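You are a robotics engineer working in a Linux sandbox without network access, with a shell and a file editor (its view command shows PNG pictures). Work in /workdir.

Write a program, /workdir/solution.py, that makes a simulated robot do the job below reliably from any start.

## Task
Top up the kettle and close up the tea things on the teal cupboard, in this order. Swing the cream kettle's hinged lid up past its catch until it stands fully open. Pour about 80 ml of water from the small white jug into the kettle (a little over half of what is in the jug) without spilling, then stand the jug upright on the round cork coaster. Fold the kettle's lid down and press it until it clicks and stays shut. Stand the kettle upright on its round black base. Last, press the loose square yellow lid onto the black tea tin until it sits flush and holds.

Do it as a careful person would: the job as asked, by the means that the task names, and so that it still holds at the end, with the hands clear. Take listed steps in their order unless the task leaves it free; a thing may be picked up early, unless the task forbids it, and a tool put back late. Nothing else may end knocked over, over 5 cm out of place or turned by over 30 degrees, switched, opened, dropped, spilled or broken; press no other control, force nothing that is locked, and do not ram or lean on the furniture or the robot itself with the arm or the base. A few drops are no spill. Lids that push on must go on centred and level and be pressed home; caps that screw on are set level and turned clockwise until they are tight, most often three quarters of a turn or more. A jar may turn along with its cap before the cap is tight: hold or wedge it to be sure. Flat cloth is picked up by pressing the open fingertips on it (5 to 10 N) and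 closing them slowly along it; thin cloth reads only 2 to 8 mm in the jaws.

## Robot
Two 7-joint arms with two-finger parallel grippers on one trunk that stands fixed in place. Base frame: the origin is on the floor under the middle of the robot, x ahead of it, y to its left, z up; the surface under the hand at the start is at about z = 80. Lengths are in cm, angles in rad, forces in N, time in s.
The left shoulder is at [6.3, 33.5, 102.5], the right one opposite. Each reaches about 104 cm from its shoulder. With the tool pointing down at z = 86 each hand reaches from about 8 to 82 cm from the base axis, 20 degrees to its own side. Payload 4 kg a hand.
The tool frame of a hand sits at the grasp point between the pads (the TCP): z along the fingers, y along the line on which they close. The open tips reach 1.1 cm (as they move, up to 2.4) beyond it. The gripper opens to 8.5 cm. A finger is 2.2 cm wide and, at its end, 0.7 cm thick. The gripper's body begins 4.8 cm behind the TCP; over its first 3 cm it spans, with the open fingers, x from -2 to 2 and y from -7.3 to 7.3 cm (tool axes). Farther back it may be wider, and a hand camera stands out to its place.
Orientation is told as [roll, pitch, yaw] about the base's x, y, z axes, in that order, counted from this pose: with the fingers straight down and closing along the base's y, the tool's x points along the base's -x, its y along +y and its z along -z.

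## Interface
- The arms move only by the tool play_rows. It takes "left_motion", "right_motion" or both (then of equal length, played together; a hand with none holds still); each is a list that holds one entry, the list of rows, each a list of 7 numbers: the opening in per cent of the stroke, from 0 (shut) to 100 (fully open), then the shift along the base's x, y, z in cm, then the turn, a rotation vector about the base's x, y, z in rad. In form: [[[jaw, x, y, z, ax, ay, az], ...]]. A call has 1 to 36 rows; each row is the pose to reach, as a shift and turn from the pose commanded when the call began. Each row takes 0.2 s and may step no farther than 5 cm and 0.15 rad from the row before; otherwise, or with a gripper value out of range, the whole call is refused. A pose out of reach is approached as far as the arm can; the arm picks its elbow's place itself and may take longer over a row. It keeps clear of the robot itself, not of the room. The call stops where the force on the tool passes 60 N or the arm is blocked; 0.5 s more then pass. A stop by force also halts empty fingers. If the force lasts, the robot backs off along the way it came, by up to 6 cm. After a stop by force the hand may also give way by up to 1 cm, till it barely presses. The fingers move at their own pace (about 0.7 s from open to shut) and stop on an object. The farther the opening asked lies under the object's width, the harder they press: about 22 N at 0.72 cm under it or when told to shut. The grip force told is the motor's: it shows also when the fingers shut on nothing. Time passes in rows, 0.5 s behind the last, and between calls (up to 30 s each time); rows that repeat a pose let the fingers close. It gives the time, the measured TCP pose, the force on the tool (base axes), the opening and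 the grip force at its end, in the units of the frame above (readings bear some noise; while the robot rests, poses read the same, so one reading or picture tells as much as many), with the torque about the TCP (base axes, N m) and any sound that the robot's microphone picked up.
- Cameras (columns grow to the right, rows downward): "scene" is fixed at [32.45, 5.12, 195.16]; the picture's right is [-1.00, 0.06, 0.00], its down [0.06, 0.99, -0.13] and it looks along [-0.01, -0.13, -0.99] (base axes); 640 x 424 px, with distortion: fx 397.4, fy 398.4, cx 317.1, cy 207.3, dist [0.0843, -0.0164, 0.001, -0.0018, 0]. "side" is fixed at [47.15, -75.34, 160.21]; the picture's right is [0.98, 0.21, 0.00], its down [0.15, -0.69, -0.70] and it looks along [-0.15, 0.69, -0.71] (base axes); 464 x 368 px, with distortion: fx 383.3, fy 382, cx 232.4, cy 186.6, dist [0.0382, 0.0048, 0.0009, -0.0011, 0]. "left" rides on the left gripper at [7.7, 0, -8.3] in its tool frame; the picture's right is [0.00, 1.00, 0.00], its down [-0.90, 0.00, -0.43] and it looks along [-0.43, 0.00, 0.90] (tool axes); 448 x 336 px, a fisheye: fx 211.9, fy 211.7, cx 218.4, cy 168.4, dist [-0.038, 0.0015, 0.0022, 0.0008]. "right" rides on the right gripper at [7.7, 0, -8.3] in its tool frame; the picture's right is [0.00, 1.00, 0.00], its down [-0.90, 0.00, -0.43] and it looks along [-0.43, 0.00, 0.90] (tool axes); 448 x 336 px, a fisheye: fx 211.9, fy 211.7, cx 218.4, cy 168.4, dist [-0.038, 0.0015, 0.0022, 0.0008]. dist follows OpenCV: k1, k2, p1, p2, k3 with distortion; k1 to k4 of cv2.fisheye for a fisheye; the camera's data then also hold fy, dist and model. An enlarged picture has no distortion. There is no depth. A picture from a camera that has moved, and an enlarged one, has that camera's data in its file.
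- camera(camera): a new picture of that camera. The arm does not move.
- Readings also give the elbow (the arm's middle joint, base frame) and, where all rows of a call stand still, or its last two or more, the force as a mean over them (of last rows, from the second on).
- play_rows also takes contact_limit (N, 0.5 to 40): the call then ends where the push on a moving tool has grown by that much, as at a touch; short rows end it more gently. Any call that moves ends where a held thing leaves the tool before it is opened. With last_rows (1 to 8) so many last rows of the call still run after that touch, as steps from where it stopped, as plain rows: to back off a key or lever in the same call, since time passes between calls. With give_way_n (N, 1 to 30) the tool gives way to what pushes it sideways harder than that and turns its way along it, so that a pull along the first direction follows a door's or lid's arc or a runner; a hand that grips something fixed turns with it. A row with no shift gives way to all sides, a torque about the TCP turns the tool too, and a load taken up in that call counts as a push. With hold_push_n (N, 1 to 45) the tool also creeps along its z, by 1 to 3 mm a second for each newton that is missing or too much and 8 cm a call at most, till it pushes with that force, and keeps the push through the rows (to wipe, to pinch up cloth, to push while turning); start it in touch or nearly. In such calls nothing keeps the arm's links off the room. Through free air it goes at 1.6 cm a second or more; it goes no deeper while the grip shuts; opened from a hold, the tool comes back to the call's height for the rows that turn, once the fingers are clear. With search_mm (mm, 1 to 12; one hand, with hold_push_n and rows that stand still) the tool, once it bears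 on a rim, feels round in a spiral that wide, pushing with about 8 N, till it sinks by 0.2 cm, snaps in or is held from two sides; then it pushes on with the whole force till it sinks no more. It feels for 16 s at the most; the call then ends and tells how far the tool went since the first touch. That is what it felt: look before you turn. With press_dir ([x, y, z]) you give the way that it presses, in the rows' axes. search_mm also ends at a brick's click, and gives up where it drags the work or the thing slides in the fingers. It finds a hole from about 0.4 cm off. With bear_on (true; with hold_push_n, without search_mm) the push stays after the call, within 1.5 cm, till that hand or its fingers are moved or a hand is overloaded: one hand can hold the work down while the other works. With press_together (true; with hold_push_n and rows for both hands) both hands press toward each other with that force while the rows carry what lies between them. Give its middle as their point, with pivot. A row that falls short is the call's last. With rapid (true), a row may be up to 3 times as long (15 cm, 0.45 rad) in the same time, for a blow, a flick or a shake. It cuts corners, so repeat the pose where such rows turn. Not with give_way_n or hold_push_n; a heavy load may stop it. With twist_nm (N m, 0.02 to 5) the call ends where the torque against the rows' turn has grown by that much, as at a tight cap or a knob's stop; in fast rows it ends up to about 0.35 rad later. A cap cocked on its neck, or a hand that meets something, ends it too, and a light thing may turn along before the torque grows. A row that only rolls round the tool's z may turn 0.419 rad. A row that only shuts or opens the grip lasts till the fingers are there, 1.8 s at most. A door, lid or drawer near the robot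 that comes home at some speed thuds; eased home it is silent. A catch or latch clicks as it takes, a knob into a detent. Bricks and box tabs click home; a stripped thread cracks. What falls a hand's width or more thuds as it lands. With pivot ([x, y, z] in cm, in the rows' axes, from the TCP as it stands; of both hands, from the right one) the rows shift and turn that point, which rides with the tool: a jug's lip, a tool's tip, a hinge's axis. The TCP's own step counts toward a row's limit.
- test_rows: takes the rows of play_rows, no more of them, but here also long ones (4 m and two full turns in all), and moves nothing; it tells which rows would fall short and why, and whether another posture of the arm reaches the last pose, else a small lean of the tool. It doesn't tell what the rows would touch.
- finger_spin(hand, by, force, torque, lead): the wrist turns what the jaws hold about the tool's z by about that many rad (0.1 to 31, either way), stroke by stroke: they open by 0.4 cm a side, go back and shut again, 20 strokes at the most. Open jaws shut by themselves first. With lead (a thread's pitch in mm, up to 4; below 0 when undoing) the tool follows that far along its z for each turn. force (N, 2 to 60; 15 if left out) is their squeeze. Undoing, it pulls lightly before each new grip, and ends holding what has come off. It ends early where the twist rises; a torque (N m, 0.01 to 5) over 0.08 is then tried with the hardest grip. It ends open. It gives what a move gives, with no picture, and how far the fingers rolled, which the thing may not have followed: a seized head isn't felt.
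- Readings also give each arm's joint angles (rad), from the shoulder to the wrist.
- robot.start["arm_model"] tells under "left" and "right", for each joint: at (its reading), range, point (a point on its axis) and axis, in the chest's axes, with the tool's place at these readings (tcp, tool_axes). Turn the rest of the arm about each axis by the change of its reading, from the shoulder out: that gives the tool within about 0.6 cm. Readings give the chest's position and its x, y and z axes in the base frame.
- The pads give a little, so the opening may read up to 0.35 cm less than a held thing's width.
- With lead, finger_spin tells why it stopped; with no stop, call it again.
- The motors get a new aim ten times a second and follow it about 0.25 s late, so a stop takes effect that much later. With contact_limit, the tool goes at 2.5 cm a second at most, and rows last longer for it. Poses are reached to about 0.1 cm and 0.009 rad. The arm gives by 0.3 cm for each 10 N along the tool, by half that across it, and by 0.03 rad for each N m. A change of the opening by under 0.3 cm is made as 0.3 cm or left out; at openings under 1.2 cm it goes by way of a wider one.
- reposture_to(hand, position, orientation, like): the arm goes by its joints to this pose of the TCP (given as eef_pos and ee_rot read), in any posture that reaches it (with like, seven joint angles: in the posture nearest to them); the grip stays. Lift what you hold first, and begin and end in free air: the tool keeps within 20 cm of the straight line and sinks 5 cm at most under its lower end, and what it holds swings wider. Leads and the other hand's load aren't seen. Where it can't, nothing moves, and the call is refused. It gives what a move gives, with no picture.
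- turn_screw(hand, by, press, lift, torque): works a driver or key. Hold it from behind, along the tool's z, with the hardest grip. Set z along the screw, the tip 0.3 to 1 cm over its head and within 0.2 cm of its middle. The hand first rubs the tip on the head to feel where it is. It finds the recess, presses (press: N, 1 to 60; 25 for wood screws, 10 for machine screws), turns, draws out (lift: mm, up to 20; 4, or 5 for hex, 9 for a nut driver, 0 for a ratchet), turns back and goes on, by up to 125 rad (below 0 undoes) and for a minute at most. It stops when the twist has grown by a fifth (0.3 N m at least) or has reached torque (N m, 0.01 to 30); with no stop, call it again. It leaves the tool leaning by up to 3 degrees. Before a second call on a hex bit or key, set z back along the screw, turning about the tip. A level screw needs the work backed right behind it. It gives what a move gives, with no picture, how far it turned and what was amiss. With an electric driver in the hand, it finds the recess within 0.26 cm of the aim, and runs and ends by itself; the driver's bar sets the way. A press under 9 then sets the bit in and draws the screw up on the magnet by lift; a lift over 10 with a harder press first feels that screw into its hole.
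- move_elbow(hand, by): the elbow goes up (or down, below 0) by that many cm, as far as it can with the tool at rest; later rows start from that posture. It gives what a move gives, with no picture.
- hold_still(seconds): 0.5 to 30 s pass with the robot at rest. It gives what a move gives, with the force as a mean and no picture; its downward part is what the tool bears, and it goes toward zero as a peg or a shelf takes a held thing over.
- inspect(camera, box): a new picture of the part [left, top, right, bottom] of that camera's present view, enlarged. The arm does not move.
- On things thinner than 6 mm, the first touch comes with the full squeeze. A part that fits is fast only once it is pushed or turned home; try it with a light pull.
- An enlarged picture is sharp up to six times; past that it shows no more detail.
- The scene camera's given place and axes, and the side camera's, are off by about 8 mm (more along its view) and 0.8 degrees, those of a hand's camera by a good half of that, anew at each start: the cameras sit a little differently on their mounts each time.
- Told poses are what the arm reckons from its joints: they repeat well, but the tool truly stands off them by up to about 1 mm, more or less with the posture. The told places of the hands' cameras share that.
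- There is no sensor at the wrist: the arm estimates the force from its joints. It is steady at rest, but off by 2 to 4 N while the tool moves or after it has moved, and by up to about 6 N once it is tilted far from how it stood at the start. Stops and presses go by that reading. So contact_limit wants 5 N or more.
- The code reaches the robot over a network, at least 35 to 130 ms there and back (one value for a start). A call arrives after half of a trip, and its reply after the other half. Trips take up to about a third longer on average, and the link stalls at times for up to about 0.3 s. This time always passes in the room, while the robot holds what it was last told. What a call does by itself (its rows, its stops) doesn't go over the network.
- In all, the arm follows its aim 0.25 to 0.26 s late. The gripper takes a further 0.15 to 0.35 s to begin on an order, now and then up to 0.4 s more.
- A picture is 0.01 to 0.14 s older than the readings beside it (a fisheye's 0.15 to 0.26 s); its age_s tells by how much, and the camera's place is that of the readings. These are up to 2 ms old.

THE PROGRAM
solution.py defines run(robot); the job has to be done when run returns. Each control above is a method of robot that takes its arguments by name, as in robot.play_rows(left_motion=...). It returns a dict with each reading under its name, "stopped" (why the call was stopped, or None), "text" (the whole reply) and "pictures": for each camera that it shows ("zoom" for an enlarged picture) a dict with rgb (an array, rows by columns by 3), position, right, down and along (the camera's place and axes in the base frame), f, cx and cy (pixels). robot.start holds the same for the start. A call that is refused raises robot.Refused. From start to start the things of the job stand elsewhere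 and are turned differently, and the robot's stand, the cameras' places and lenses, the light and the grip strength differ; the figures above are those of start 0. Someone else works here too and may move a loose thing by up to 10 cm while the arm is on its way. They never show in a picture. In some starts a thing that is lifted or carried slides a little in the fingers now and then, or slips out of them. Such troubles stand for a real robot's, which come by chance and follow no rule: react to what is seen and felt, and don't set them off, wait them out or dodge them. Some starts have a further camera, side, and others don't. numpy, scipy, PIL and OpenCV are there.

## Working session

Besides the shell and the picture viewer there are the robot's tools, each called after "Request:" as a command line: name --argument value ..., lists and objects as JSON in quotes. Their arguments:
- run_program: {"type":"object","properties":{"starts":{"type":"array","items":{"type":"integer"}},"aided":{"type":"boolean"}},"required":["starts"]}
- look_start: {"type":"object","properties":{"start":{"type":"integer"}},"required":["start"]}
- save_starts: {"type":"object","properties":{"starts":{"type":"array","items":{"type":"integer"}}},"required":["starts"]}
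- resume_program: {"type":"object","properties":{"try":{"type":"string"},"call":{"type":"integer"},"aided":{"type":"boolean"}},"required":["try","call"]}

Start 0 reads:
time_s: 0.0
left_eef_pos: [33.85, 16.43, 120.62]
left_ee_rot: [0.0, 0.0, 0.0]
left_wrist_force: [0.0, 0.0, 0.0]
left_moment: [0.0, 0.0, 0.0]
left_finger_gap: 8.51
left_gripper_force: 0.1
left_joint angles: [0.536, 0.042, 0.003, 1.304, 0.0, 1.796, 2.609]
left_elbow: [7.8, 32.6, 144.5]
right_eef_pos: [33.71, -16.64, 123.38]
right_ee_rot: [0.002, 0.002, -0.002]
right_wrist_force: [0.0, 0.0, 0.0]
right_moment: [0.0, 0.0, 0.0]
right_finger_gap: 8.51
right_gripper_force: 0.0
right_joint angles: [0.51, 0.056, -0.019, 1.197, -0.002, 1.89, 2.611]
right_elbow: [8.3, -32.3, 144.49]
chest position: [-0.0, 0.01, 102.47]
chest axes: [[1.0, 0.0, 0.0], [0.0, 1.0, 0.0], [0.0, 0.0, 1.0]]
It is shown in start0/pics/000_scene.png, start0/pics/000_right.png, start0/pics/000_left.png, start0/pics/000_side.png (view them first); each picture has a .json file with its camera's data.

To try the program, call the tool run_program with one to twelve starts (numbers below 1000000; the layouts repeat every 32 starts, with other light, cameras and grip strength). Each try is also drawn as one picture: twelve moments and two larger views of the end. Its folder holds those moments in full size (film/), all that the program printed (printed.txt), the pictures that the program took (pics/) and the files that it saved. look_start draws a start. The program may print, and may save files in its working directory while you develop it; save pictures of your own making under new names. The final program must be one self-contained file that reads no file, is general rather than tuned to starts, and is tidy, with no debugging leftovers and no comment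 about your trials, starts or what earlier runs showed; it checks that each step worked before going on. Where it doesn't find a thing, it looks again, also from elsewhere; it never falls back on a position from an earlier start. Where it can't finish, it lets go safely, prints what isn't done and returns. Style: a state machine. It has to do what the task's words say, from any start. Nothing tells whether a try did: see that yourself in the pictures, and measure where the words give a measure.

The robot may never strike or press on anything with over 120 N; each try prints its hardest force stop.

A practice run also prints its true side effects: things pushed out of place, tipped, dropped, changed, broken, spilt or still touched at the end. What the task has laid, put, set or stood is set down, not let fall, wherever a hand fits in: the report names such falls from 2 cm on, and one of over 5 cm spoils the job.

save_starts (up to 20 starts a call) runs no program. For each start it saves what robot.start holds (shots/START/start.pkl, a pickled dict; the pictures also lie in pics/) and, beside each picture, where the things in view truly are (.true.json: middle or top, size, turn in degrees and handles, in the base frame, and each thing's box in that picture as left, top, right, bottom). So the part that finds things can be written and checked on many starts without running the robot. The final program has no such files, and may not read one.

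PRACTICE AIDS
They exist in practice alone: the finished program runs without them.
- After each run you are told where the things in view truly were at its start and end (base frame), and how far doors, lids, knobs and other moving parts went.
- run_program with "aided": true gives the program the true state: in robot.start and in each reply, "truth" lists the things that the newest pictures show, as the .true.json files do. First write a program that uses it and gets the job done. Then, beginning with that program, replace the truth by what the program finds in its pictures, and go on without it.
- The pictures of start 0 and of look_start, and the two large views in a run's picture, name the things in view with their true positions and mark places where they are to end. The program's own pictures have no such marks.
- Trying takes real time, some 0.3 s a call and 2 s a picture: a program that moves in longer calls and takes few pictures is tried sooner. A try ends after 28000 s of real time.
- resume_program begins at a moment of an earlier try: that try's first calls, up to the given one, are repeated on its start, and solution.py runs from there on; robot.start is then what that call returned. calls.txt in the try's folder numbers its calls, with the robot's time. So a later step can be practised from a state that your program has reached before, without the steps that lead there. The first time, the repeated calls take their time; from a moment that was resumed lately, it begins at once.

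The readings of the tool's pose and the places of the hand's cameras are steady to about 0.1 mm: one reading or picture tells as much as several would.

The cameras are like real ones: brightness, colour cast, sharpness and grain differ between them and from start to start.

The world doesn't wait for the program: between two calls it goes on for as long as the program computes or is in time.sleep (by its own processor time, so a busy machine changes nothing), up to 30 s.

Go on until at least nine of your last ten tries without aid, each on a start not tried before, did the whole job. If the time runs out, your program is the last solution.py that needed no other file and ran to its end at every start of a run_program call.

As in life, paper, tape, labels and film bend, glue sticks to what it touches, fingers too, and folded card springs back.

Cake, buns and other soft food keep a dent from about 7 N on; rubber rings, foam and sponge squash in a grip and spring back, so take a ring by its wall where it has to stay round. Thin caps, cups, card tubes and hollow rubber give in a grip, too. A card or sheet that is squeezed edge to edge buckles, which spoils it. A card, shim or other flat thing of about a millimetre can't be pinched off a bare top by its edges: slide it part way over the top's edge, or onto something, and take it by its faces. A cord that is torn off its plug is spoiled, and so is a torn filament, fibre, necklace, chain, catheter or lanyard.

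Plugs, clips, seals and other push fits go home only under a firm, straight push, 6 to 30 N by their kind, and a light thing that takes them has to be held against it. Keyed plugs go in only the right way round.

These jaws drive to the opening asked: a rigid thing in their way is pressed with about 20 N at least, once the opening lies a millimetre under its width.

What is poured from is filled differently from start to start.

```bash
cd /workdir; ls -laR . | head -50; cat start0/pics/000_scene.json; nproc; free -g; python3 -c "import cv2, scipy, numpy; print(cv2.__version__, scipy.__version__, numpy.__version__)"
```

```text
.:
total 16
drwxr-xr-x  4 agent agent 4096 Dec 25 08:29 .
drwxr-xr-x 22 root  root  4096 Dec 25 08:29 ..
drwxr-xr-x  2 agent agent 4096 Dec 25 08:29 pics
drwxr-xr-x  3 agent agent 4096 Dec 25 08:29 start0

./pics:
total 8
drwxr-xr-x 2 agent agent 4096 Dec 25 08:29 .
drwxr-xr-x 4 agent agent 4096 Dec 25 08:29 ..

./start0:
total 12
drwxr-xr-x 3 agent agent 4096 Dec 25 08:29 .
drwxr-xr-x 4 agent agent 4096 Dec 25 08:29 ..
drwxr-xr-x 2 agent agent 4096 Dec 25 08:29 pics

./start0/pics:
total 1064
drwxr-xr-x 2 agent agent   4096 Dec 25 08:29 .
drwxr-xr-x 3 agent agent   4096 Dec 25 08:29 ..
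-rw-r--r-- 1 agent agent    268 Jan  1  1970 000_left.json
-rw-r--r-- 1 agent agent 198782 Jan  1  1970 000_left.png
-rw-r--r-- 1 agent agent    271 Jan  1  1970 000_right.json
-rw-r--r-- 1 agent agent 237994 Jan  1  1970 000_right.png
-rw-r--r-- 1 agent agent    270 Jan  1  1970 000_scene.json
-rw-r--r-- 1 agent agent 345249 Jan  1  1970 000_scene.png
-rw-r--r-- 1 agent agent    273 Jan  1  1970 000_side.json
-rw-r--r-- 1 agent agent 270699 Jan  1  1970 000_side.png
{"position": [32.45, 5.12, 195.16], "right": [-0.9983, 0.0575, 0.0], "down": [0.0571, 0.99, -0.129], "along": [-0.0074, -0.1288, -0.9916], "f": 397.4, "cx": 317.1, "cy": 207.3, "fy": 398.4, "dist": [0.0843, -0.0164, 0.001, -0.0018, 0], "model": "radial", "age_s": 0.035}2
               total        used        free      shared  buff/cache   available
Mem:               3           0           3           0           0           3
Swap:              0           0           0
4.12.0 1.16.1 2.3.5
```

View /workdir/start0/pics/000_scene.png

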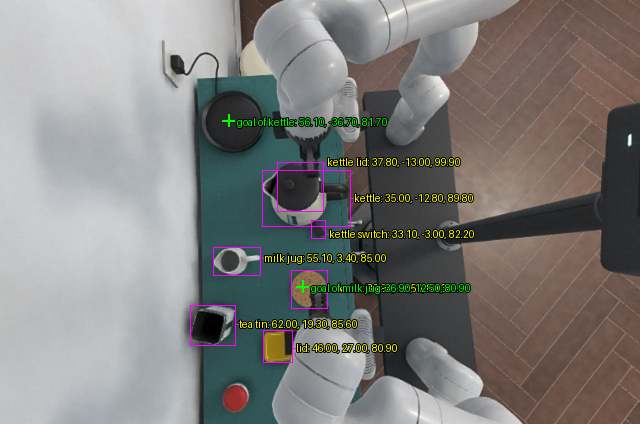

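View /workdir/start0/pics/000_right.png

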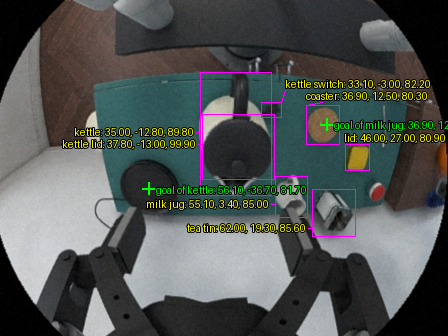

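View /workdir/start0/pics/000_left.png

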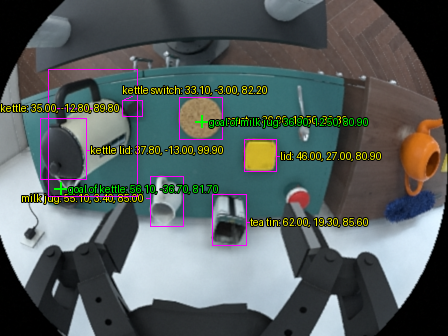

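View /workdir/start0/pics/000_side.png

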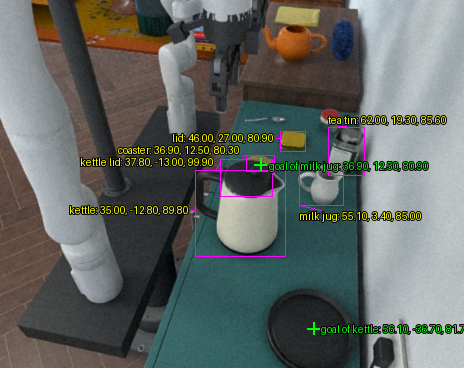

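Request:
save_starts --starts '[0,1,2,3,4,5,6,7,8,9,10,11,12,13,14,15,16,17,18,19]'

```text
shots/0: start.pkl, pics/000_scene.true.json, pics/000_right.true.json, pics/000_left.true.json, pics/000_side.true.json
shots/1: start.pkl, pics/000_scene.true.json, pics/000_right.true.json, pics/000_left.true.json, pics/000_side.true.json
shots/2: start.pkl, pics/000_scene.true.json, pics/000_right.true.json, pics/000_left.true.json, pics/000_side.true.json
shots/3: start.pkl, pics/000_scene.true.json, pics/000_right.true.json, pics/000_left.true.json, pics/000_side.true.json
shots/4: start.pkl, pics/000_scene.true.json, pics/000_right.true.json, pics/000_left.true.json, pics/000_side.true.json
shots/5: start.pkl, pics/000_scene.true.json, pics/000_right.true.json, pics/000_left.true.json, pics/000_side.true.json
shots/6: start.pkl, pics/000_scene.true.json, pics/000_right.true.json, pics/000_left.true.json, pics/000_side.true.json
shots/7: start.pkl, pics/000_scene.true.json, pics/000_right.true.json, pics/000_left.true.json, pics/000_side.true.json
shots/8: start.pkl, pics/000_scene.true.json, pics/000_right.true.json, pics/000_left.true.json, pics/000_side.true.json
shots/9: start.pkl, pics/000_scene.true.json, pics/000_right.true.json, pics/000_left.true.json, pics/000_side.true.json
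shots/10: start.pkl, pics/000_scene.true.json, pics/000_right.true.json, pics/000_left.true.json, pics/000_side.true.json
shots/11: start.pkl, pics/000_scene.true.json, pics/000_right.true.json, pics/000_left.true.json, pics/000_side.true.json
shots/12: start.pkl, pics/000_scene.true.json, pics/000_right.true.json, pics/000_left.true.json, pics/000_side.true.json
shots/13: start.pkl, pics/000_scene.true.json, pics/000_right.true.json, pics/000_left.true.json, pics/000_side.true.json
shots/14: start.pkl, pics/000_scene.true.json, pics/000_right.true.json, pics/000_left.true.json, pics/000_side.true.json
shots/15: start.pkl, pics/000_scene.true.json, pics/000_right.true.json, pics/000_left.true.json, pics/000_side.true.json
shots/16: start.pkl, pics/000_scene.true.json, pics/000_right.true.json, pics/000_left.true.json, pics/000_side.true.json
shots/17: start.pkl, pics/000_scene.true.json, pics/000_right.true.json, pics/000_left.true.json, pics/000_side.true.json
shots/18: start.pkl, pics/000_scene.true.json, pics/000_right.true.json, pics/000_left.true.json, pics/000_side.true.json
shots/19: start.pkl, pics/000_scene.true.json, pics/000_right.true.json, pics/000_left.true.json, pics/000_side.true.json
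```

Request:
save_starts --starts '[20,21,22,23,24,25,26,27,28,29,30,31]'

```text
shots/20: start.pkl, pics/000_scene.true.json, pics/000_right.true.json, pics/000_left.true.json, pics/000_side.true.json
shots/21: start.pkl, pics/000_scene.true.json, pics/000_right.true.json, pics/000_left.true.json, pics/000_side.true.json
shots/22: start.pkl, pics/000_scene.true.json, pics/000_right.true.json, pics/000_left.true.json, pics/000_side.true.json
shots/23: start.pkl, pics/000_scene.true.json, pics/000_right.true.json, pics/000_left.true.json, pics/000_side.true.json
shots/24: start.pkl, pics/000_scene.true.json, pics/000_right.true.json, pics/000_left.true.json, pics/000_side.true.json
shots/25: start.pkl, pics/000_scene.true.json, pics/000_right.true.json, pics/000_left.true.json, pics/000_side.true.json
shots/26: start.pkl, pics/000_scene.true.json, pics/000_right.true.json, pics/000_left.true.json, pics/000_side.true.json
shots/27: start.pkl, pics/000_scene.true.json, pics/000_right.true.json, pics/000_left.true.json, pics/000_side.true.json
shots/28: start.pkl, pics/000_scene.true.json, pics/000_right.true.json, pics/000_left.true.json, pics/000_side.true.json
shots/29: start.pkl, pics/000_scene.true.json, pics/000_right.true.json, pics/000_left.true.json, pics/000_side.true.json
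shots/30: start.pkl, pics/000_scene.true.json, pics/000_right.true.json, pics/000_left.true.json, pics/000_side.true.json
shots/31: start.pkl, pics/000_scene.true.json, pics/000_right.true.json, pics/000_left.true.json, pics/000_side.true.json
```

```bash
cd /workdir; ls -R shots/0; cat shots/0/pics/000_scene.true.json; echo; python3 -c "
import pickle
s=pickle.load(open('shots/0/start.pkl','rb'))
for k,v in s.items():
    if k=='pictures':
        for c,p in v.items(): print(c,{a:(b if a!='rgb' else b.shape) for a,b in p.items()})
    else: print(k,repr(v))
"
```

```text
shots/0:
pics
start.pkl

shots/0/pics:
000_left.json
000_left.png
000_left.true.json
000_right.json
000_right.png
000_right.true.json
000_scene.json
000_scene.png
000_scene.true.json
000_side.json
000_side.png
000_side.true.json
{"time_s": 0.0, "things": [{"name": "kettle lid", "centre": [37.8, -13.0, 99.9], "handles": [[39.4, -13.1, 102.2]], "moves": "turns", "axis": [-0.06, -1.0, 0.0], "pivot": [32.0, -12.6, 99.9], "now": -0.0, "shut_open": [0.0, 82.0], "box": [277, 162, 323, 211]}, {"name": "milk jug", "centre": [55.1, 3.4, 85.0], "size": [11.5, 7.5, 10.0], "yaw": -177.0, "tilt": 0, "foot_top_z": [80.0, 90.0], "handles": [[49.8, 3.1, 86.4]], "box": [213, 247, 260, 275]}, {"name": "kettle", "centre": [35.0, -12.8, 89.8], "size": [21.9, 15.6, 19.6], "yaw": 177.0, "tilt": 0, "foot_top_z": [80.0, 99.6], "handles": [[25.6, -12.3, 91.3]], "box": [262, 170, 350, 226]}, {"name": "coaster", "centre": [36.9, 12.5, 80.3], "size": [10.0, 10.0, 0.6], "yaw": 20.0, "tilt": 0, "foot_top_z": [80.0, 80.6], "box": [291, 270, 327, 308]}, {"name": "electric kettle base", "top": [56.1, -36.7, 81.7], "size": [2.0, 2.0], "yaw": -62.0}, {"name": "tea tin", "centre": [62.0, 19.3, 85.6], "size": [7.4, 7.4, 11.3], "yaw": 75.0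, "tilt": 0, "foot_top_z": [80.0, 91.3], "box": [190, 305, 235, 345]}, {"name": "lid", "centre": [46.0, 27.0, 80.9], "size": [8.2, 8.2, 1.8], "yaw": 0.0, "tilt": 0, "foot_top_z": [80.0, 81.8], "box": [263, 330, 292, 362]}, {"name": "kettle switch", "centre": [33.1, -3.0, 82.2], "handles": [[32.9, -2.6, 82.6]], "moves": "turns", "axis": [-0.89, -0.45, 0.0], "pivot": [34.9, -6.5, 82.2], "now": -0.0, "shut_open": [0.0, 14.0], "box": [311, 220, 325, 238]}]}
stopped None
text 'time_s: 0.0\nleft_eef_pos: [33.85, 16.43, 120.62]\nleft_ee_rot: [0.0, 0.0, 0.0]\nleft_wrist_force: [0.0, 0.0, 0.0]\nleft_moment: [0.0, 0.0, 0.0]\nleft_finger_gap: 8.51\nleft_gripper_force: 0.1\nleft_joint angles: [0.536, 0.042, 0.003, 1.304, 0.0, 1.796, 2.609]\nleft_elbow: [7.8, 32.6, 144.5]\nright_eef_pos: [33.71, -16.64, 123.38]\nright_ee_rot: [0.002, 0.002, -0.002]\nright_wrist_force: [0.0, 0.0, 0.0]\nright_moment: [0.0, 0.0, 0.0]\nright_finger_gap: 8.51\nright_gripper_force: 0.0\nright_joint angles: [0.51, 0.056, -0.019, 1.197, -0.002, 1.89, 2.611]\nright_elbow: [8.3, -32.3, 144.49]\nchest position: [-0.0, 0.01, 102.47]\nchest axes: [[1.0, 0.0, 0.0], [0.0, 1.0, 0.0], [0.0, 0.0, 1.0]]'
time_s 0.0
left_eef_pos [33.85, 16.43, 120.62]
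left_ee_rot [0.0, 0.0, 0.0]
left_wrist_force [0.0, 0.0, 0.0]
left_moment [0.0, 0.0, 0.0]
left_finger_gap 8.51
left_gripper_force 0.1
left_joint angles [0.536, 0.042, 0.003, 1.304, 0.0, 1.796, 2.609]
left_elbow [7.8, 32.6, 144.5]
right_eef_pos [33.71, -16.64, 123.38]
right_ee_rot [0.002, 0.002, -0.002]
right_wrist_force [0.0, 0.0, 0.0]
right_moment [0.0, 0.0, 0.0]
right_finger_gap 8.51
right_gripper_force 0.0
right_joint angles [0.51, 0.056, -0.019, 1.197, -0.002, 1.89, 2.611]
right_elbow [8.3, -32.3, 144.49]
chest position [-0.0, 0.01, 102.47]
chest axes [[1.0, 0.0, 0.0], [0.0, 1.0, 0.0], [0.0, 0.0, 1.0]]
scene {'position': array([ 32.45,   5.12, 195.16]), 'right': array([-0.9983,  0.0575,  0.    ]), 'down': array([ 0.0571,  0.99  , -0.129 ]), 'along': array([-0.0074, -0.1288, -0.9916]), 'f': 397.4, 'cx': 317.1, 'cy': 207.3, 'fy': 398.4, 'dist': array([ 0.0843, -0.0164,  0.001 , -0.0018,  0.    ]), 'model': 'radial', 'age_s': 0.035, 'rgb': (424, 640, 3)}
right {'position': array([ 25.99, -16.62, 131.73]), 'right': array([ 3.1e-03,  1.0e+00, -2.0e-04]), 'down': array([ 0.9042, -0.0027,  0.4272]), 'along': array([ 0.4272, -0.0015, -0.9042]), 'f': 211.9, 'cx': 218.4, 'cy': 168.4, 'fy': 211.7, 'dist': array([-0.038 ,  0.0015,  0.0022,  0.0008]), 'model': 'fisheye', 'age_s': 0.208, 'rgb': (336, 448, 3)}
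left {'position': array([ 26.13,  16.37, 129.03]), 'right': array([ 7.e-04,  1.e+00, -2.e-03]), 'down': array([9.029e-01, 2.000e-04, 4.299e-01]), 'along': array([ 0.4299, -0.0021, -0.9029]), 'f': 211.9, 'cx': 218.4, 'cy': 168.4, 'fy': 211.7, 'dist': array([-0.038 ,  0.0015,  0.0022,  0.0008]), 'model': 'fisheye', 'age_s': 0.225, 'rgb': (336, 448, 3)}
side {'position': array([ 47.15, -75.34, 160.21]), 'right': array([0.9767, 0.2146, 0.    ]), 'down': array([ 0.1525, -0.6943, -0.7034]), 'along': array([-0.1509,  0.687 , -0.7108]), 'f': 383.3, 'cx': 232.4, 'cy': 186.6, 'fy': 382.0, 'dist': array([ 0.0382,  0.0048,  0.0009, -0.0011,  0.    ]), 'model': 'radial', 'age_s': 0.026, 'rgb': (368, 464, 3)}
arm_model {'left': {'at': [0.53547, 0.04171, 0.00297, 1.30324, 0.0, 1.79647, 2.60874], 'range': [[-3.05433, 3.05433], [-2.19911, 2.19911], [-3.05433, 3.05433], [0.03491, 2.53073], [-3.05433, 3.05433], [-2.04204, 2.04204], [-3.05433, 3.05433]], 'point': [[6.0, 33.0, -12.84], [6.27, 33.46, 0.0], [7.36, 33.56, 21.02], [7.79, 32.56, 42.04], [24.97, 21.7, 46.71], [33.85, 16.44, 49.08], [33.84, 16.43, 32.33]], 'axis': [[0.0, 0.0, -1.0], [0.5103, 0.86, 0.0], [0.0359, -0.0213, 0.9991], [0.5077, 0.8615, 0.0001], [0.8396, -0.4949, 0.2239], [0.5077, 0.8615, 0.0001], [0.0001, 0.0, -1.0]], 'slides': [False, False, False, False, False, False, False], 'tcp': [33.84, 16.43, 18.13], 'tool_axes': [[-1.0, -0.0003, -0.0001], [-0.0003, 1.0, 0.0], [0.0001, 0.0, -1.0]]}, 'right': {'at': [0.50946, 0.05585, -0.01868, 1.19747, -0.00192, 1.88949, 2.61066], 'range': [[-3.05433, 3.05433], [-2.19911, 2.19911], [-3.05433, 3.05433], [0.03491, 2.53073], [-3.05433, 3.05433], [-2.04204, 2.04204], [-3.05433, 3.05433]], 'point': [[6.0, -33.0, -12.84], [6.26, -33.47, 0.0], [7.6, -33.45, 21.01], [8.3, -32.33, 42.01],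 [25.09, -21.81, 48.52], [33.78, -16.72, 51.82], [33.72, -16.68, 35.08]], 'axis': [[0.0, 0.0, 1.0], [-0.4877, 0.873, 0.0], [-0.0488, -0.0272, -0.9984], [-0.5039, 0.8638, 0.001], [-0.8208, -0.4785, -0.3121], [-0.5044, 0.8635, 0.0029], [0.0026, -0.0018, 1.0]], 'slides': [False, False, False, False, False, False, False], 'tcp': [33.69, -16.65, 20.87], 'tool_axes': [[-1.0, 0.0022, 0.0026], [0.0022, 1.0, 0.0018], [-0.0026, 0.0018, -1.0]]}}
```

```bash
cd /workdir; cat > tab.py <<'E'
import json,pickle,glob,sys
for i in range(32):
    T={}
    for c in ['scene','side','left','right']:
        try:
            for t in json.load(open(f'shots/{i}/pics/000_{c}.true.json'))['things']: T[t['name']]=t
        except Exception as e: pass
    s=pickle.load(open(f'shots/{i}/start.pkl','rb'))
    print('==',i,list(s['pictures']),s['left_eef_pos'],s['right_eef_pos'],s['chest position'],s['pictures']['scene']['position'], s['pictures']['side']['position'] if 'side' in s['pictures'] else '')
    for n in sorted(T):
        t=dict(T[n]); t.pop('box',0); t.pop('name'); t.pop('tilt',0); t.pop('moves',0);t.pop('now',0)
        if n=='kettle switch': t={'c':t['centre']}
        print('   ',n,' '.join(f'{k}={v}' for k,v in t.items()))
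E
python3 tab.py | head -130
```

```text
== 0 ['scene', 'right', 'left', 'side'] [33.85, 16.43, 120.62] [33.71, -16.64, 123.38] [-0.0, 0.01, 102.47] [ 32.45   5.12 195.16] [ 47.15 -75.34 160.21]
    coaster centre=[36.9, 12.5, 80.3] size=[10.0, 10.0, 0.6] yaw=20.0 foot_top_z=[80.0, 80.6]
    electric kettle base top=[56.1, -36.7, 81.7] size=[2.0, 2.0] yaw=-62.0
    kettle centre=[35.0, -12.8, 89.8] size=[21.9, 15.6, 19.6] yaw=177.0 foot_top_z=[80.0, 99.6] handles=[[25.6, -12.3, 91.3]]
    kettle lid centre=[37.8, -13.0, 99.9] handles=[[39.4, -13.1, 102.2]] axis=[-0.06, -1.0, 0.0] pivot=[32.0, -12.6, 99.9] shut_open=[0.0, 82.0]
    kettle switch c=[33.1, -3.0, 82.2]
    lid centre=[46.0, 27.0, 80.9] size=[8.2, 8.2, 1.8] yaw=0.0 foot_top_z=[80.0, 81.8]
    milk jug centre=[55.1, 3.4, 85.0] size=[11.5, 7.5, 10.0] yaw=-177.0 foot_top_z=[80.0, 90.0] handles=[[49.8, 3.1, 86.4]]
    tea tin centre=[62.0, 19.3, 85.6] size=[7.4, 7.4, 11.3] yaw=75.0 foot_top_z=[80.0, 91.3]
== 1 ['scene', 'right', 'left', 'side'] [34.41, 15.15, 120.62] [34.48, -14.87, 120.67] [-0.0, -0.0, 102.48] [ 43.08  -7.87 192.82] [ 30.8   68.23 203.12]
    coaster centre=[32.2, 20.0, 80.3] size=[10.0, 10.0, 0.6] yaw=61.0 foot_top_z=[80.0, 80.6]
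    electric kettle base top=[40.8, -38.5, 81.7] size=[2.0, 2.0] yaw=-67.0
    kettle centre=[45.5, -14.0, 89.8] size=[21.9, 15.6, 19.6] yaw=90.0 foot_top_z=[80.0, 99.6] handles=[[45.5, -4.6, 91.3]]
    kettle lid centre=[45.4, -16.8, 99.9] handles=[[45.5, -18.4, 102.2]] axis=[-1.0, 0.0, 0.0] pivot=[45.5, -10.9, 99.9] shut_open=[0.0, 82.0]
    kettle switch c=[55.2, -11.6, 82.2]
    lid centre=[46.0, 27.0, 80.9] size=[8.2, 8.2, 1.8] yaw=0.0 foot_top_z=[80.0, 81.8]
    milk jug centre=[40.7, 4.1, 85.0] size=[11.5, 7.5, 10.0] yaw=12.0 foot_top_z=[80.0, 90.0] handles=[[45.9, 5.2, 86.4]]
    tea tin centre=[60.9, 14.4, 85.6] size=[7.4, 7.4, 11.3] yaw=-126.0 foot_top_z=[80.0, 91.3]
== 2 ['scene', 'right', 'left', 'side'] [35.66, 12.04, 120.62] [29.86, -58.67, 120.62] [-0.0, -0.03, 102.47] [ 37.49 -47.01 196.88] [ -1.73  70.77 135.07]
    coaster centre=[33.2, 25.4, 80.3] size=[10.0, 10.0, 0.6] yaw=-39.0 foot_top_z=[80.0, 80.6]
    electric kettle base top=[57.4, -42.9, 81.7] size=[2.0, 2.0] yaw=-2.0
    kettle centre=[53.7, -12.4, 89.8] size=[21.9, 15.6, 19.6] yaw=178.0 foot_top_z=[80.0, 99.6] handles=[[44.3, -12.1, 91.3]]
    kettle lid centre=[56.5, -12.5, 99.9] handles=[[58.1, -12.5, 102.2]] axis=[-0.03, -1.0, 0.0] pivot=[50.7, -12.3, 99.9] shut_open=[0.0, 82.0]
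    kettle plug centre=[66.8, -46.0, 98.0] size=[3.6, 4.0, 4.3] yaw=-90.0 foot_top_z=[96.0, 100.0]
    kettle switch c=[51.5, -2.7, 82.2]
    lid centre=[46.0, 27.0, 80.9] size=[8.2, 8.2, 1.8] yaw=0.0 foot_top_z=[80.0, 81.8]
    milk jug centre=[32.0, 1.9, 85.0] size=[11.5, 7.5, 10.0] yaw=-91.0 foot_top_z=[80.0, 90.0] handles=[[31.8, -3.4, 86.4]]
    tea tin centre=[52.8, 5.6, 85.6] size=[7.4, 7.4, 11.3] yaw=-106.0 foot_top_z=[80.0, 91.3]
== 3 ['scene', 'right', 'left', 'side'] [35.02, 13.66, 120.63] [34.15, -15.71, 120.59] [-0.01, -0.01, 102.48] [ 53.44  11.21 194.43] [-19.49  93.5  168.58]
    coaster centre=[33.2, 24.9, 80.3] size=[10.0, 10.0, 0.6] yaw=-170.0 foot_top_z=[80.0, 80.6]
    electric kettle base top=[58.4, -33.6, 81.9] size=[2.0, 2.0] yaw=179.0
    kettle centre=[47.6, -10.2, 89.8] size=[21.9, 15.6, 19.6] yaw=163.0 foot_top_z=[80.0, 99.6] handles=[[38.7, -7.4, 91.3]]
    kettle lid centre=[50.3, -11.1, 99.9] handles=[[51.8, -11.5, 102.2]] axis=[-0.29, -0.96, 0.0] pivot=[44.7, -9.3, 99.9] shut_open=[0.0, 82.0]
    kettle switch c=[48.1, -0.2, 82.2]
    lid centre=[46.0, 27.0, 80.9] size=[8.2, 8.2, 1.8] yaw=0.0 foot_top_z=[80.0, 81.8]
    milk jug centre=[39.9, 7.8, 85.0] size=[11.5, 7.5, 10.0] yaw=-29.0 foot_top_z=[80.0, 90.0] handles=[[44.6, 5.2, 86.4]]
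    tea tin centre=[54.8, 8.2, 85.6] size=[7.4, 7.4, 11.3] yaw=-97.0 foot_top_z=[80.0, 91.3]
== 4 ['scene', 'right', 'left', 'side'] [34.95, 13.78, 120.56] [33.11, -18.01, 123.91] [-0.0, 0.01, 102.5] [ 54.82 -35.78 186.71] [  14.21 -133.31  205.59]
    coaster centre=[32.2, 15.9, 80.3] size=[10.0, 10.0, 0.6] yaw=-90.0 foot_top_z=[80.0, 80.6]
    electric kettle base top=[53.0, -37.7, 81.7] size=[2.0, 2.0] yaw=-100.0
    kettle centre=[55.6, -15.3, 89.8] size=[21.9, 15.6, 19.6] yaw=-2.0 foot_top_z=[80.0, 99.6] handles=[[65.0, -15.7, 91.3]]
    kettle lid centre=[52.8, -15.2, 99.9] handles=[[51.2, -15.1, 102.2]] axis=[0.04, 1.0, 0.0] pivot=[58.6, -15.5, 99.9] shut_open=[0.0, 82.0]
    lid centre=[46.0, 22.0, 80.9] size=[8.2, 8.2, 1.8] yaw=0.0 foot_top_z=[80.0, 81.8]
    milk jug centre=[32.6, 1.5, 85.0] size=[11.5, 7.5, 10.0] yaw=3.0 foot_top_z=[80.0, 90.0] handles=[[37.9, 1.8, 86.4]]
    tea tin centre=[59.4, 16.9, 85.6] size=[7.4, 7.4, 11.3] yaw=144.0 foot_top_z=[80.0, 91.3]
    teaspoon centre=[35.0, 32.0, 80.7] size=[14.0, 2.9, 1.4] yaw=10.0 foot_top_z=[80.0, 81.4] handles=[[33.1, 31.7, 80.7]]
== 5 ['scene', 'right', 'left', 'side'] [34.99, 13.8, 120.59] [32.84, -18.29, 120.61] [-0.0, 0.01, 102.48] [ 51.6    4.25 192.83] [ 49.31  63.19 160.99]
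    coaster centre=[33.2, 24.5, 80.3] size=[10.0, 10.0, 0.6] yaw=106.0 foot_top_z=[80.0, 80.6]
    electric kettle base top=[35.8, -39.0, 81.7] size=[2.0, 2.0] yaw=22.0
    kettle centre=[50.6, -9.6, 89.8] size=[21.9, 15.6, 19.6] yaw=180.0 foot_top_z=[80.0, 99.6] handles=[[41.2, -9.5, 91.3]]
    kettle base centre=[35.8, -39.0, 81.1] size=[17.9, 17.9, 2.3] yaw=-68.0 foot_top_z=[80.0, 82.3]
    kettle lid centre=[53.4, -9.7, 99.9] handles=[[55.0, -9.6, 102.2]] axis=[-0.01, -1.0, 0.0] pivot=[47.5, -9.6, 99.9] shut_open=[0.0, 82.0]
    kettle switch c=[48.2, 0.1, 82.2]
    lid centre=[46.0, 27.0, 80.9] size=[8.2, 8.2, 1.8] yaw=0.0 foot_top_z=[80.0, 81.8]
    milk jug centre=[29.9, 2.3, 85.0] size=[11.5, 7.5, 10.0] yaw=-100.0 foot_top_z=[80.0, 90.0] handles=[[29.0, -2.9, 86.4]]
    tea tin centre=[61.3, 9.1, 85.6] size=[7.4, 7.4, 11.3] yaw=-19.0 foot_top_z=[80.0, 91.3]
== 6 ['scene', 'right', 'left', 'side'] [33.99, 16.13, 123.54] [33.43, -17.23, 122.92] [-0.01, -0.01, 102.48] [ 53.32 -25.46 185.34] [  26.48 -123.93  211.57]
    coaster centre=[32.1, 19.9, 80.3] size=[10.0, 10.0, 0.6] yaw=39.0 foot_top_z=[80.0, 80.6]
    electric kettle base top=[43.5, -32.5, 81.7] size=[2.0, 2.0] yaw=-4.0
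    kettle centre=[38.7, -9.1, 89.8] size=[21.9, 15.6, 19.6] yaw=172.0 foot_top_z=[80.0, 99.6] handles=[[29.4, -7.7, 91.3]]
    kettle lid centre=[41.5, -9.5, 99.9] handles=[[43.1, -9.7, 102.2]] axis=[-0.14, -0.99, 0.0] pivot=[35.7, -8.6, 99.9] shut_open=[0.0, 82.0]
    kettle switch c=[37.7, 0.8, 82.2]
    milk jug centre=[32.4, 6.7, 85.0] size=[11.5, 7.5, 10.0] yaw=-3.0 foot_top_z=[80.0, 90.0] handles=[[37.7, 6.4, 86.4]]
    tea tin centre=[48.8, 14.3, 85.6] size=[7.4, 7.4, 11.3] yaw=16.0 foot_top_z=[80.0, 91.3]
== 7 ['scene', 'right', 'left', 'side'] [32.53, 18.83, 124.14] [35.41, -12.78, 120.59] [-0.0, 0.01, 102.48] [ 23.82 -15.61 191.25] [  38.43 -113.96  229.26]
    coaster centre=[38.1, 18.2, 80.3] size=[10.0, 10.0, 0.6] yaw=-100.0 foot_top_z=[80.0, 80.6]
    electric kettle base top=[58.0, -37.9, 81.7] size=[2.0, 2.0] yaw=-105.0
    kettle centre=[61.1, -3.3, 89.8] size=[21.9, 15.6, 19.6] yaw=27.0 foot_top_z=[80.0, 99.6] handles=[[69.4, 1.0, 91.3]]
    kettle lid centre=[58.6, -4.5, 99.9] handles=[[57.2, -5.3, 102.2]] axis=[-0.46, 0.89, 0.0] pivot=[63.8, -1.9, 99.9] shut_open=[0.0, 82.0]
    milk jug centre=[36.6, 5.8, 85.0] size=[11.5, 7.5, 10.0] yaw=0.0 foot_top_z=[80.0, 90.0] handles=[[41.9, 5.9, 86.4]]
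    tea tin centre=[66.8, 16.7, 85.6] size=[7.4, 7.4, 11.3] yaw=-47.0 foot_top_z=[80.0, 91.3]
== 8 ['scene', 'right', 'left', 'side'] [36.82, 7.54, 120.63] [33.13, -17.78, 123.9] [-0.0, -0.0, 102.49] [ 54.98  28.65 223.63] [  8.28 -83.39 149.08]
    coaster centre=[31.2, 15.9, 80.3] size=[10.0, 10.0, 0.6] yaw=175.0 foot_top_z=[80.0, 80.6]
    electric kettle base top=[54.9, -44.0, 81.9] size=[2.0, 2.0] yaw=168.0
    kettle centre=[56.4, -19.9, 89.8] size=[21.9, 15.6, 19.6] yaw=-56.0 foot_top_z=[80.0, 99.6] handles=[[61.6, -27.7, 91.3]]
    kettle lid centre=[54.8, -17.6, 99.9] handles=[[53.9, -16.2, 102.2]] axis=[0.83, 0.56, 0.0] pivot=[58.0, -22.4, 99.9] shut_open=[0.0, 82.0]
    lid centre=[46.0, 22.0, 80.9] size=[8.2, 8.2, 1.8] yaw=0.0 foot_top_z=[80.0, 81.8]
    milk jug centre=[44.5, 5.3, 85.0] size=[11.5, 7.5, 10.0] yaw=58.0 foot_top_z=[80.0, 90.0] handles=[[47.3, 9.8, 86.4]]
    tea tin centre=[58.5, 12.3, 85.6] size=[7.4, 7.4, 11.3] yaw=99.0 foot_top_z=[80.0, 91.3]
== 9 ['scene', 'right', 'left', 'side'] [36.54, 9.03, 122.99] [31.45, -20.6, 120.52] [0.01, -0.0, 102.48] [ 53.98  12.63 195.08] [ 17.   -77.61 163.87]
    coaster centre=[36.9, 20.9, 80.3] size=[10.0, 10.0, 0.6] yaw=-166.0 foot_top_z=[80.0, 80.6]
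    electric kettle base top=[62.1, -46.7, 81.7] size=[2.0, 2.0] yaw=-33.0
    kettle centre=[61.8, -16.1, 89.8] size=[21.9, 15.6, 19.6] yaw=-154.0 foot_top_z=[80.0, 99.6] handles=[[53.4, -20.2, 91.3]]
    kettle lid centre=[64.3, -14.9, 99.9] handles=[[65.8, -14.1, 102.2]] axis=[0.44, -0.9, 0.0] pivot=[59.1, -17.4, 99.9] shut_open=[0.0, 82.0]
    milk jug centre=[41.4, 4.5, 85.0] size=[11.5, 7.5, 10.0] yaw=107.0 foot_top_z=[80.0, 90.0] handles=[[39.8, 9.6, 86.4]]
    tea tin centre=[62.5, 1.8, 85.6] size=[7.4, 7.4, 11.3] yaw=-19.0 foot_top_z=[80.0, 91.3]
== 10 ['scene', 'right', 'left', 'side'] [37.02, 6.71, 120.61] [30.5, -21.99, 123.05] [-0.01, -0.0, 102.49] [ 38.23 -21.56 195.23] [ 37.22  64.27 206.87]
    coaster centre=[32.5, 20.2, 80.3] size=[10.0, 10.0, 0.6] yaw=59.0 foot_top_z=[80.0, 80.6]
    electric kettle base top=[51.3, -39.3, 81.9] size=[2.0, 2.0] yaw=-135.0
    kettle centre=[55.8, -15.8, 89.8] size=[21.9, 15.6, 19.6] yaw=28.0 foot_top_z=[80.0, 99.6] handles=[[64.0, -11.5, 91.3]]
    kettle lid centre=[53.3, -17.1, 99.9] handles=[[51.9, -17.9, 102.2]] axis=[-0.47, 0.88, 0.0] pivot=[58.4, -14.4, 99.9] shut_open=[0.0, 82.0]
    lid centre=[46.0, 22.0, 80.9] size=[8.2, 8.2, 1.8] yaw=0.0 foot_top_z=[80.0, 81.8]
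    milk jug centre=[32.4, 1.0, 85.0] size=[11.5, 7.5, 10.0] yaw=89.0 foot_top_z=[80.0, 90.0] handles=[[32.5, 6.3, 86.4]]
    tea tin centre=[47.6, 2.9, 85.6] size=[7.4, 7.4, 11.3] yaw=-158.0 foot_top_z=[80.0, 91.3]
== 11 ['scene', 'right', 'left', 'side'] [32.53, 19.03, 120.61] [36.25, -10.01, 120.62] [-0.01, 0.01, 102.49] [ 53.    31.5  221.31] [ 44.58  62.01 164.27]
    coaster centre=[31.8, 24.8, 80.3] size=[10.0, 10.0, 0.6] yaw=-33.0 foot_top_z=[80.0, 80.6]
    electric kettle base top=[45.6, -30.7, 81.7] size=[2.0, 2.0] yaw=-23.0
    kettle centre=[37.8, -5.4, 89.8] size=[21.9, 15.6, 19.6] yaw=-2.0 foot_top_z=[80.0, 99.6] handles=[[47.2, -5.7, 91.3]]
    kettle lid centre=[35.0, -5.3, 99.9] handles=[[33.4, -5.3, 102.2]] axis=[0.03, 1.0, 0.0] pivot=[40.8, -5.5, 99.9] shut_open=[0.0, 82.0]
    kettle switch c=[40.0, -15.1, 82.2]
    lid centre=[46.0, 32.0, 80.9] size=[8.2, 8.2, 1.8] yaw=0.0 foot_top_z=[80.0, 81.8]
    milk jug centre=[34.2, 9.1, 85.0] size=[11.5, 7.5, 10.0] yaw=-180.0 foot_top_z=[80.0, 90.0] handles=[[28.9, 9.1, 86.4]]
    tea tin centre=[53.3, 18.9, 85.6] size=[7.4, 7.4, 11.3] yaw=152.0 foot_top_z=[80.0, 91.3]
== 12 ['scene', 'right', 'left', 'side'] [33.78, 16.55, 120.62] [36.07, -10.66, 120.59] [0.01, 0.01, 102.48] [ 45.11  14.73 192.8 ] [  8.05  76.27 194.19]
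    coaster centre=[48.3, 28.2, 80.3] size=[10.0, 10.0, 0.6] yaw=-62.0 foot_top_z=[80.0, 80.6]
    electric kettle base top=[68.4, -27.7, 81.7] size=[2.0, 2.0] yaw=43.0
    kettle centre=[64.1, -5.0, 89.8] size=[21.9, 15.6, 19.6] yaw=0.0 foot_top_z=[80.0, 99.6] handles=[[73.5, -5.0, 91.3]]
    kettle lid centre=[61.3, -4.9, 99.9] handles=[[59.7, -5.0, 102.2]] axis=[0.0, 1.0, 0.0] pivot=[67.2, -5.0, 99.9] shut_open=[0.0, 82.0]
    milk jug centre=[54.0, 11.1, 85.0] size=[11.5, 7.5, 10.0] yaw=76.0 foot_top_z=[80.0, 90.0] handles=[[55.4, 16.2, 86.4]]
    tea tin centre=[75.4, 11.3, 85.6] size=[7.4, 7.4, 11.3] yaw=-107.0 foot_top_z=[80.0, 91.3]
== 13 ['scene', 'right', 'left', 'side'] [32.61, 18.69, 123.48] [34.9, -13.98, 124.31] [-0.0, -0.0, 102.48] [ 52.59  -9.93 193.98] [  4.23 -71.24 154.46]
    coaster centre=[30.7, 22.8, 80.3] size=[10.0, 10.0, 0.6] yaw=6.0 foot_top_z=[80.0, 80.6]
    electric kettle base top=[51.9, -34.6, 81.7] size=[2.0, 2.0] yaw=-81.0
    kettle centre=[57.5, -7.1, 89.8] size=[21.9, 15.6, 19.6] yaw=108.0 foot_top_z=[80.0, 99.6] handles=[[54.7, 1.8, 91.3]]
    kettle lid centre=[58.3, -9.8, 99.9] handles=[[58.9, -11.3, 102.2]] axis=[-0.95, -0.3, 0.0] pivot=[56.6, -4.2, 99.9] shut_open=[0.0, 82.0]
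    milk jug centre=[33.6, 5.5, 85.0] size=[11.5, 7.5, 10.0] yaw=26.0 foot_top_z=[80.0, 90.0] handles=[[38.4, 7.8, 86.4]]
    tea tin centre=[60.8, 23.9, 85.6] size=[7.4, 7.4, 11.3] yaw=-81.0 foot_top_z=[80.0, 91.3]
== 14 ['scene', 'right', 'left', 'side'] [34.42, 15.14, 120.57] [34.07, -15.98, 120.61] [-0.01, -0.01, 102.5] [ 47.62 -28.59 228.11] [ 46.53 -61.4  176.42]
    coaster centre=[48.7, 4.0, 80.3] size=[10.0, 10.0, 0.6] yaw=5.0 foot_top_z=[80.0, 80.6]
    electric kettle base top=[45.1, -43.1, 81.7] size=[2.0, 2.0] yaw=91.0
    kettle centre=[42.5, -14.5, 89.8] size=[21.9, 15.6, 19.6] yaw=-179.0 foot_top_z=[80.0, 99.6] handles=[[33.1, -14.7, 91.3]]
    kettle lid centre=[45.3, -14.6, 99.9] handles=[[46.9, -14.5, 102.2]] axis=[0.02, -1.0, 0.0] pivot=[39.5, -14.6, 99.9] shut_open=[0.0, 82.0]
    kettle switch c=[39.9, -4.9, 82.2]
    lid centre=[46.0, 27.0, 80.9] size=[8.2, 8.2, 1.8] yaw=0.0 foot_top_z=[80.0, 81.8]
    milk jug centre=[31.5, 3.7, 85.0] size=[11.5, 7.5, 10.0] yaw=143.0 foot_top_z=[80.0, 90.0] handles=[[27.2, 6.9, 86.4]]
    tea tin centre=[62.9, 19.0, 85.6] size=[7.4, 7.4, 11.3] yaw=75.0 foot_top_z=[80.0, 91.3]
== 15 ['scene', 'right', 'left', 'side'] [36.1, 10.58, 120.59] [33.45, -17.19, 123.5] [-0.0, 0.0, 102.47] [  5.39  -3.65 189.1 ] [ 19.53  60.47 164.13]
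    coaster centre=[32.4, 25.6, 80.3] size=[10.0, 10.0, 0.6] yaw=173.0 foot_top_z=[80.0, 80.6]
    electric kettle base top=[38.6, -37.6, 81.7] size=[2.0, 2.0] yaw=16.0
    kettle centre=[38.0, -10.5, 89.8] size=[21.9, 15.6, 19.6] yaw=-21.0 foot_top_z=[80.0, 99.6] handles=[[46.8, -13.8, 91.3]]Traceback (most recent call last):
  File "/workdir/tab.py", line 13, in <module>
    print('   ',n,' '.join(f'{k}={v}' for k,v in t.items()))
    ~~~~~^^^^^^^^^^^^^^^^^^^^^^^^^^^^^^^^^^^^^^^^^^^^^^^^^^^
BrokenPipeError: [Errno 32] Broken pipe
```

```bash
cd /workdir; cat > mont.py <<'E'
import pickle,cv2,numpy as np,sys
cam=sys.argv[1]; ids=[int(a) for a in sys.argv[3:]]
ims=[]
for i in ids:
    s=pickle.load(open(f'shots/{i}/start.pkl','rb'))
    im=s['pictures'][cam]['rgb'][:,:,::-1].copy()
    cv2.putText(im,str(i),(5,25),0,0.9,(0,0,255),2)
    ims.append(im)
n=3 if cam=='scene' else 4
while len(ims)%n: ims.append(np.zeros_like(ims[0]))
cv2.imwrite(sys.argv[2],np.vstack([np.hstack(ims[k:k+n]) for k in range(0,len(ims),n)]))
E
mkdir -p v; python3 mont.py scene v/m1.png 0 1 2 3 4 5 6 7 8 9 10 11
```

```text
(no output)
```

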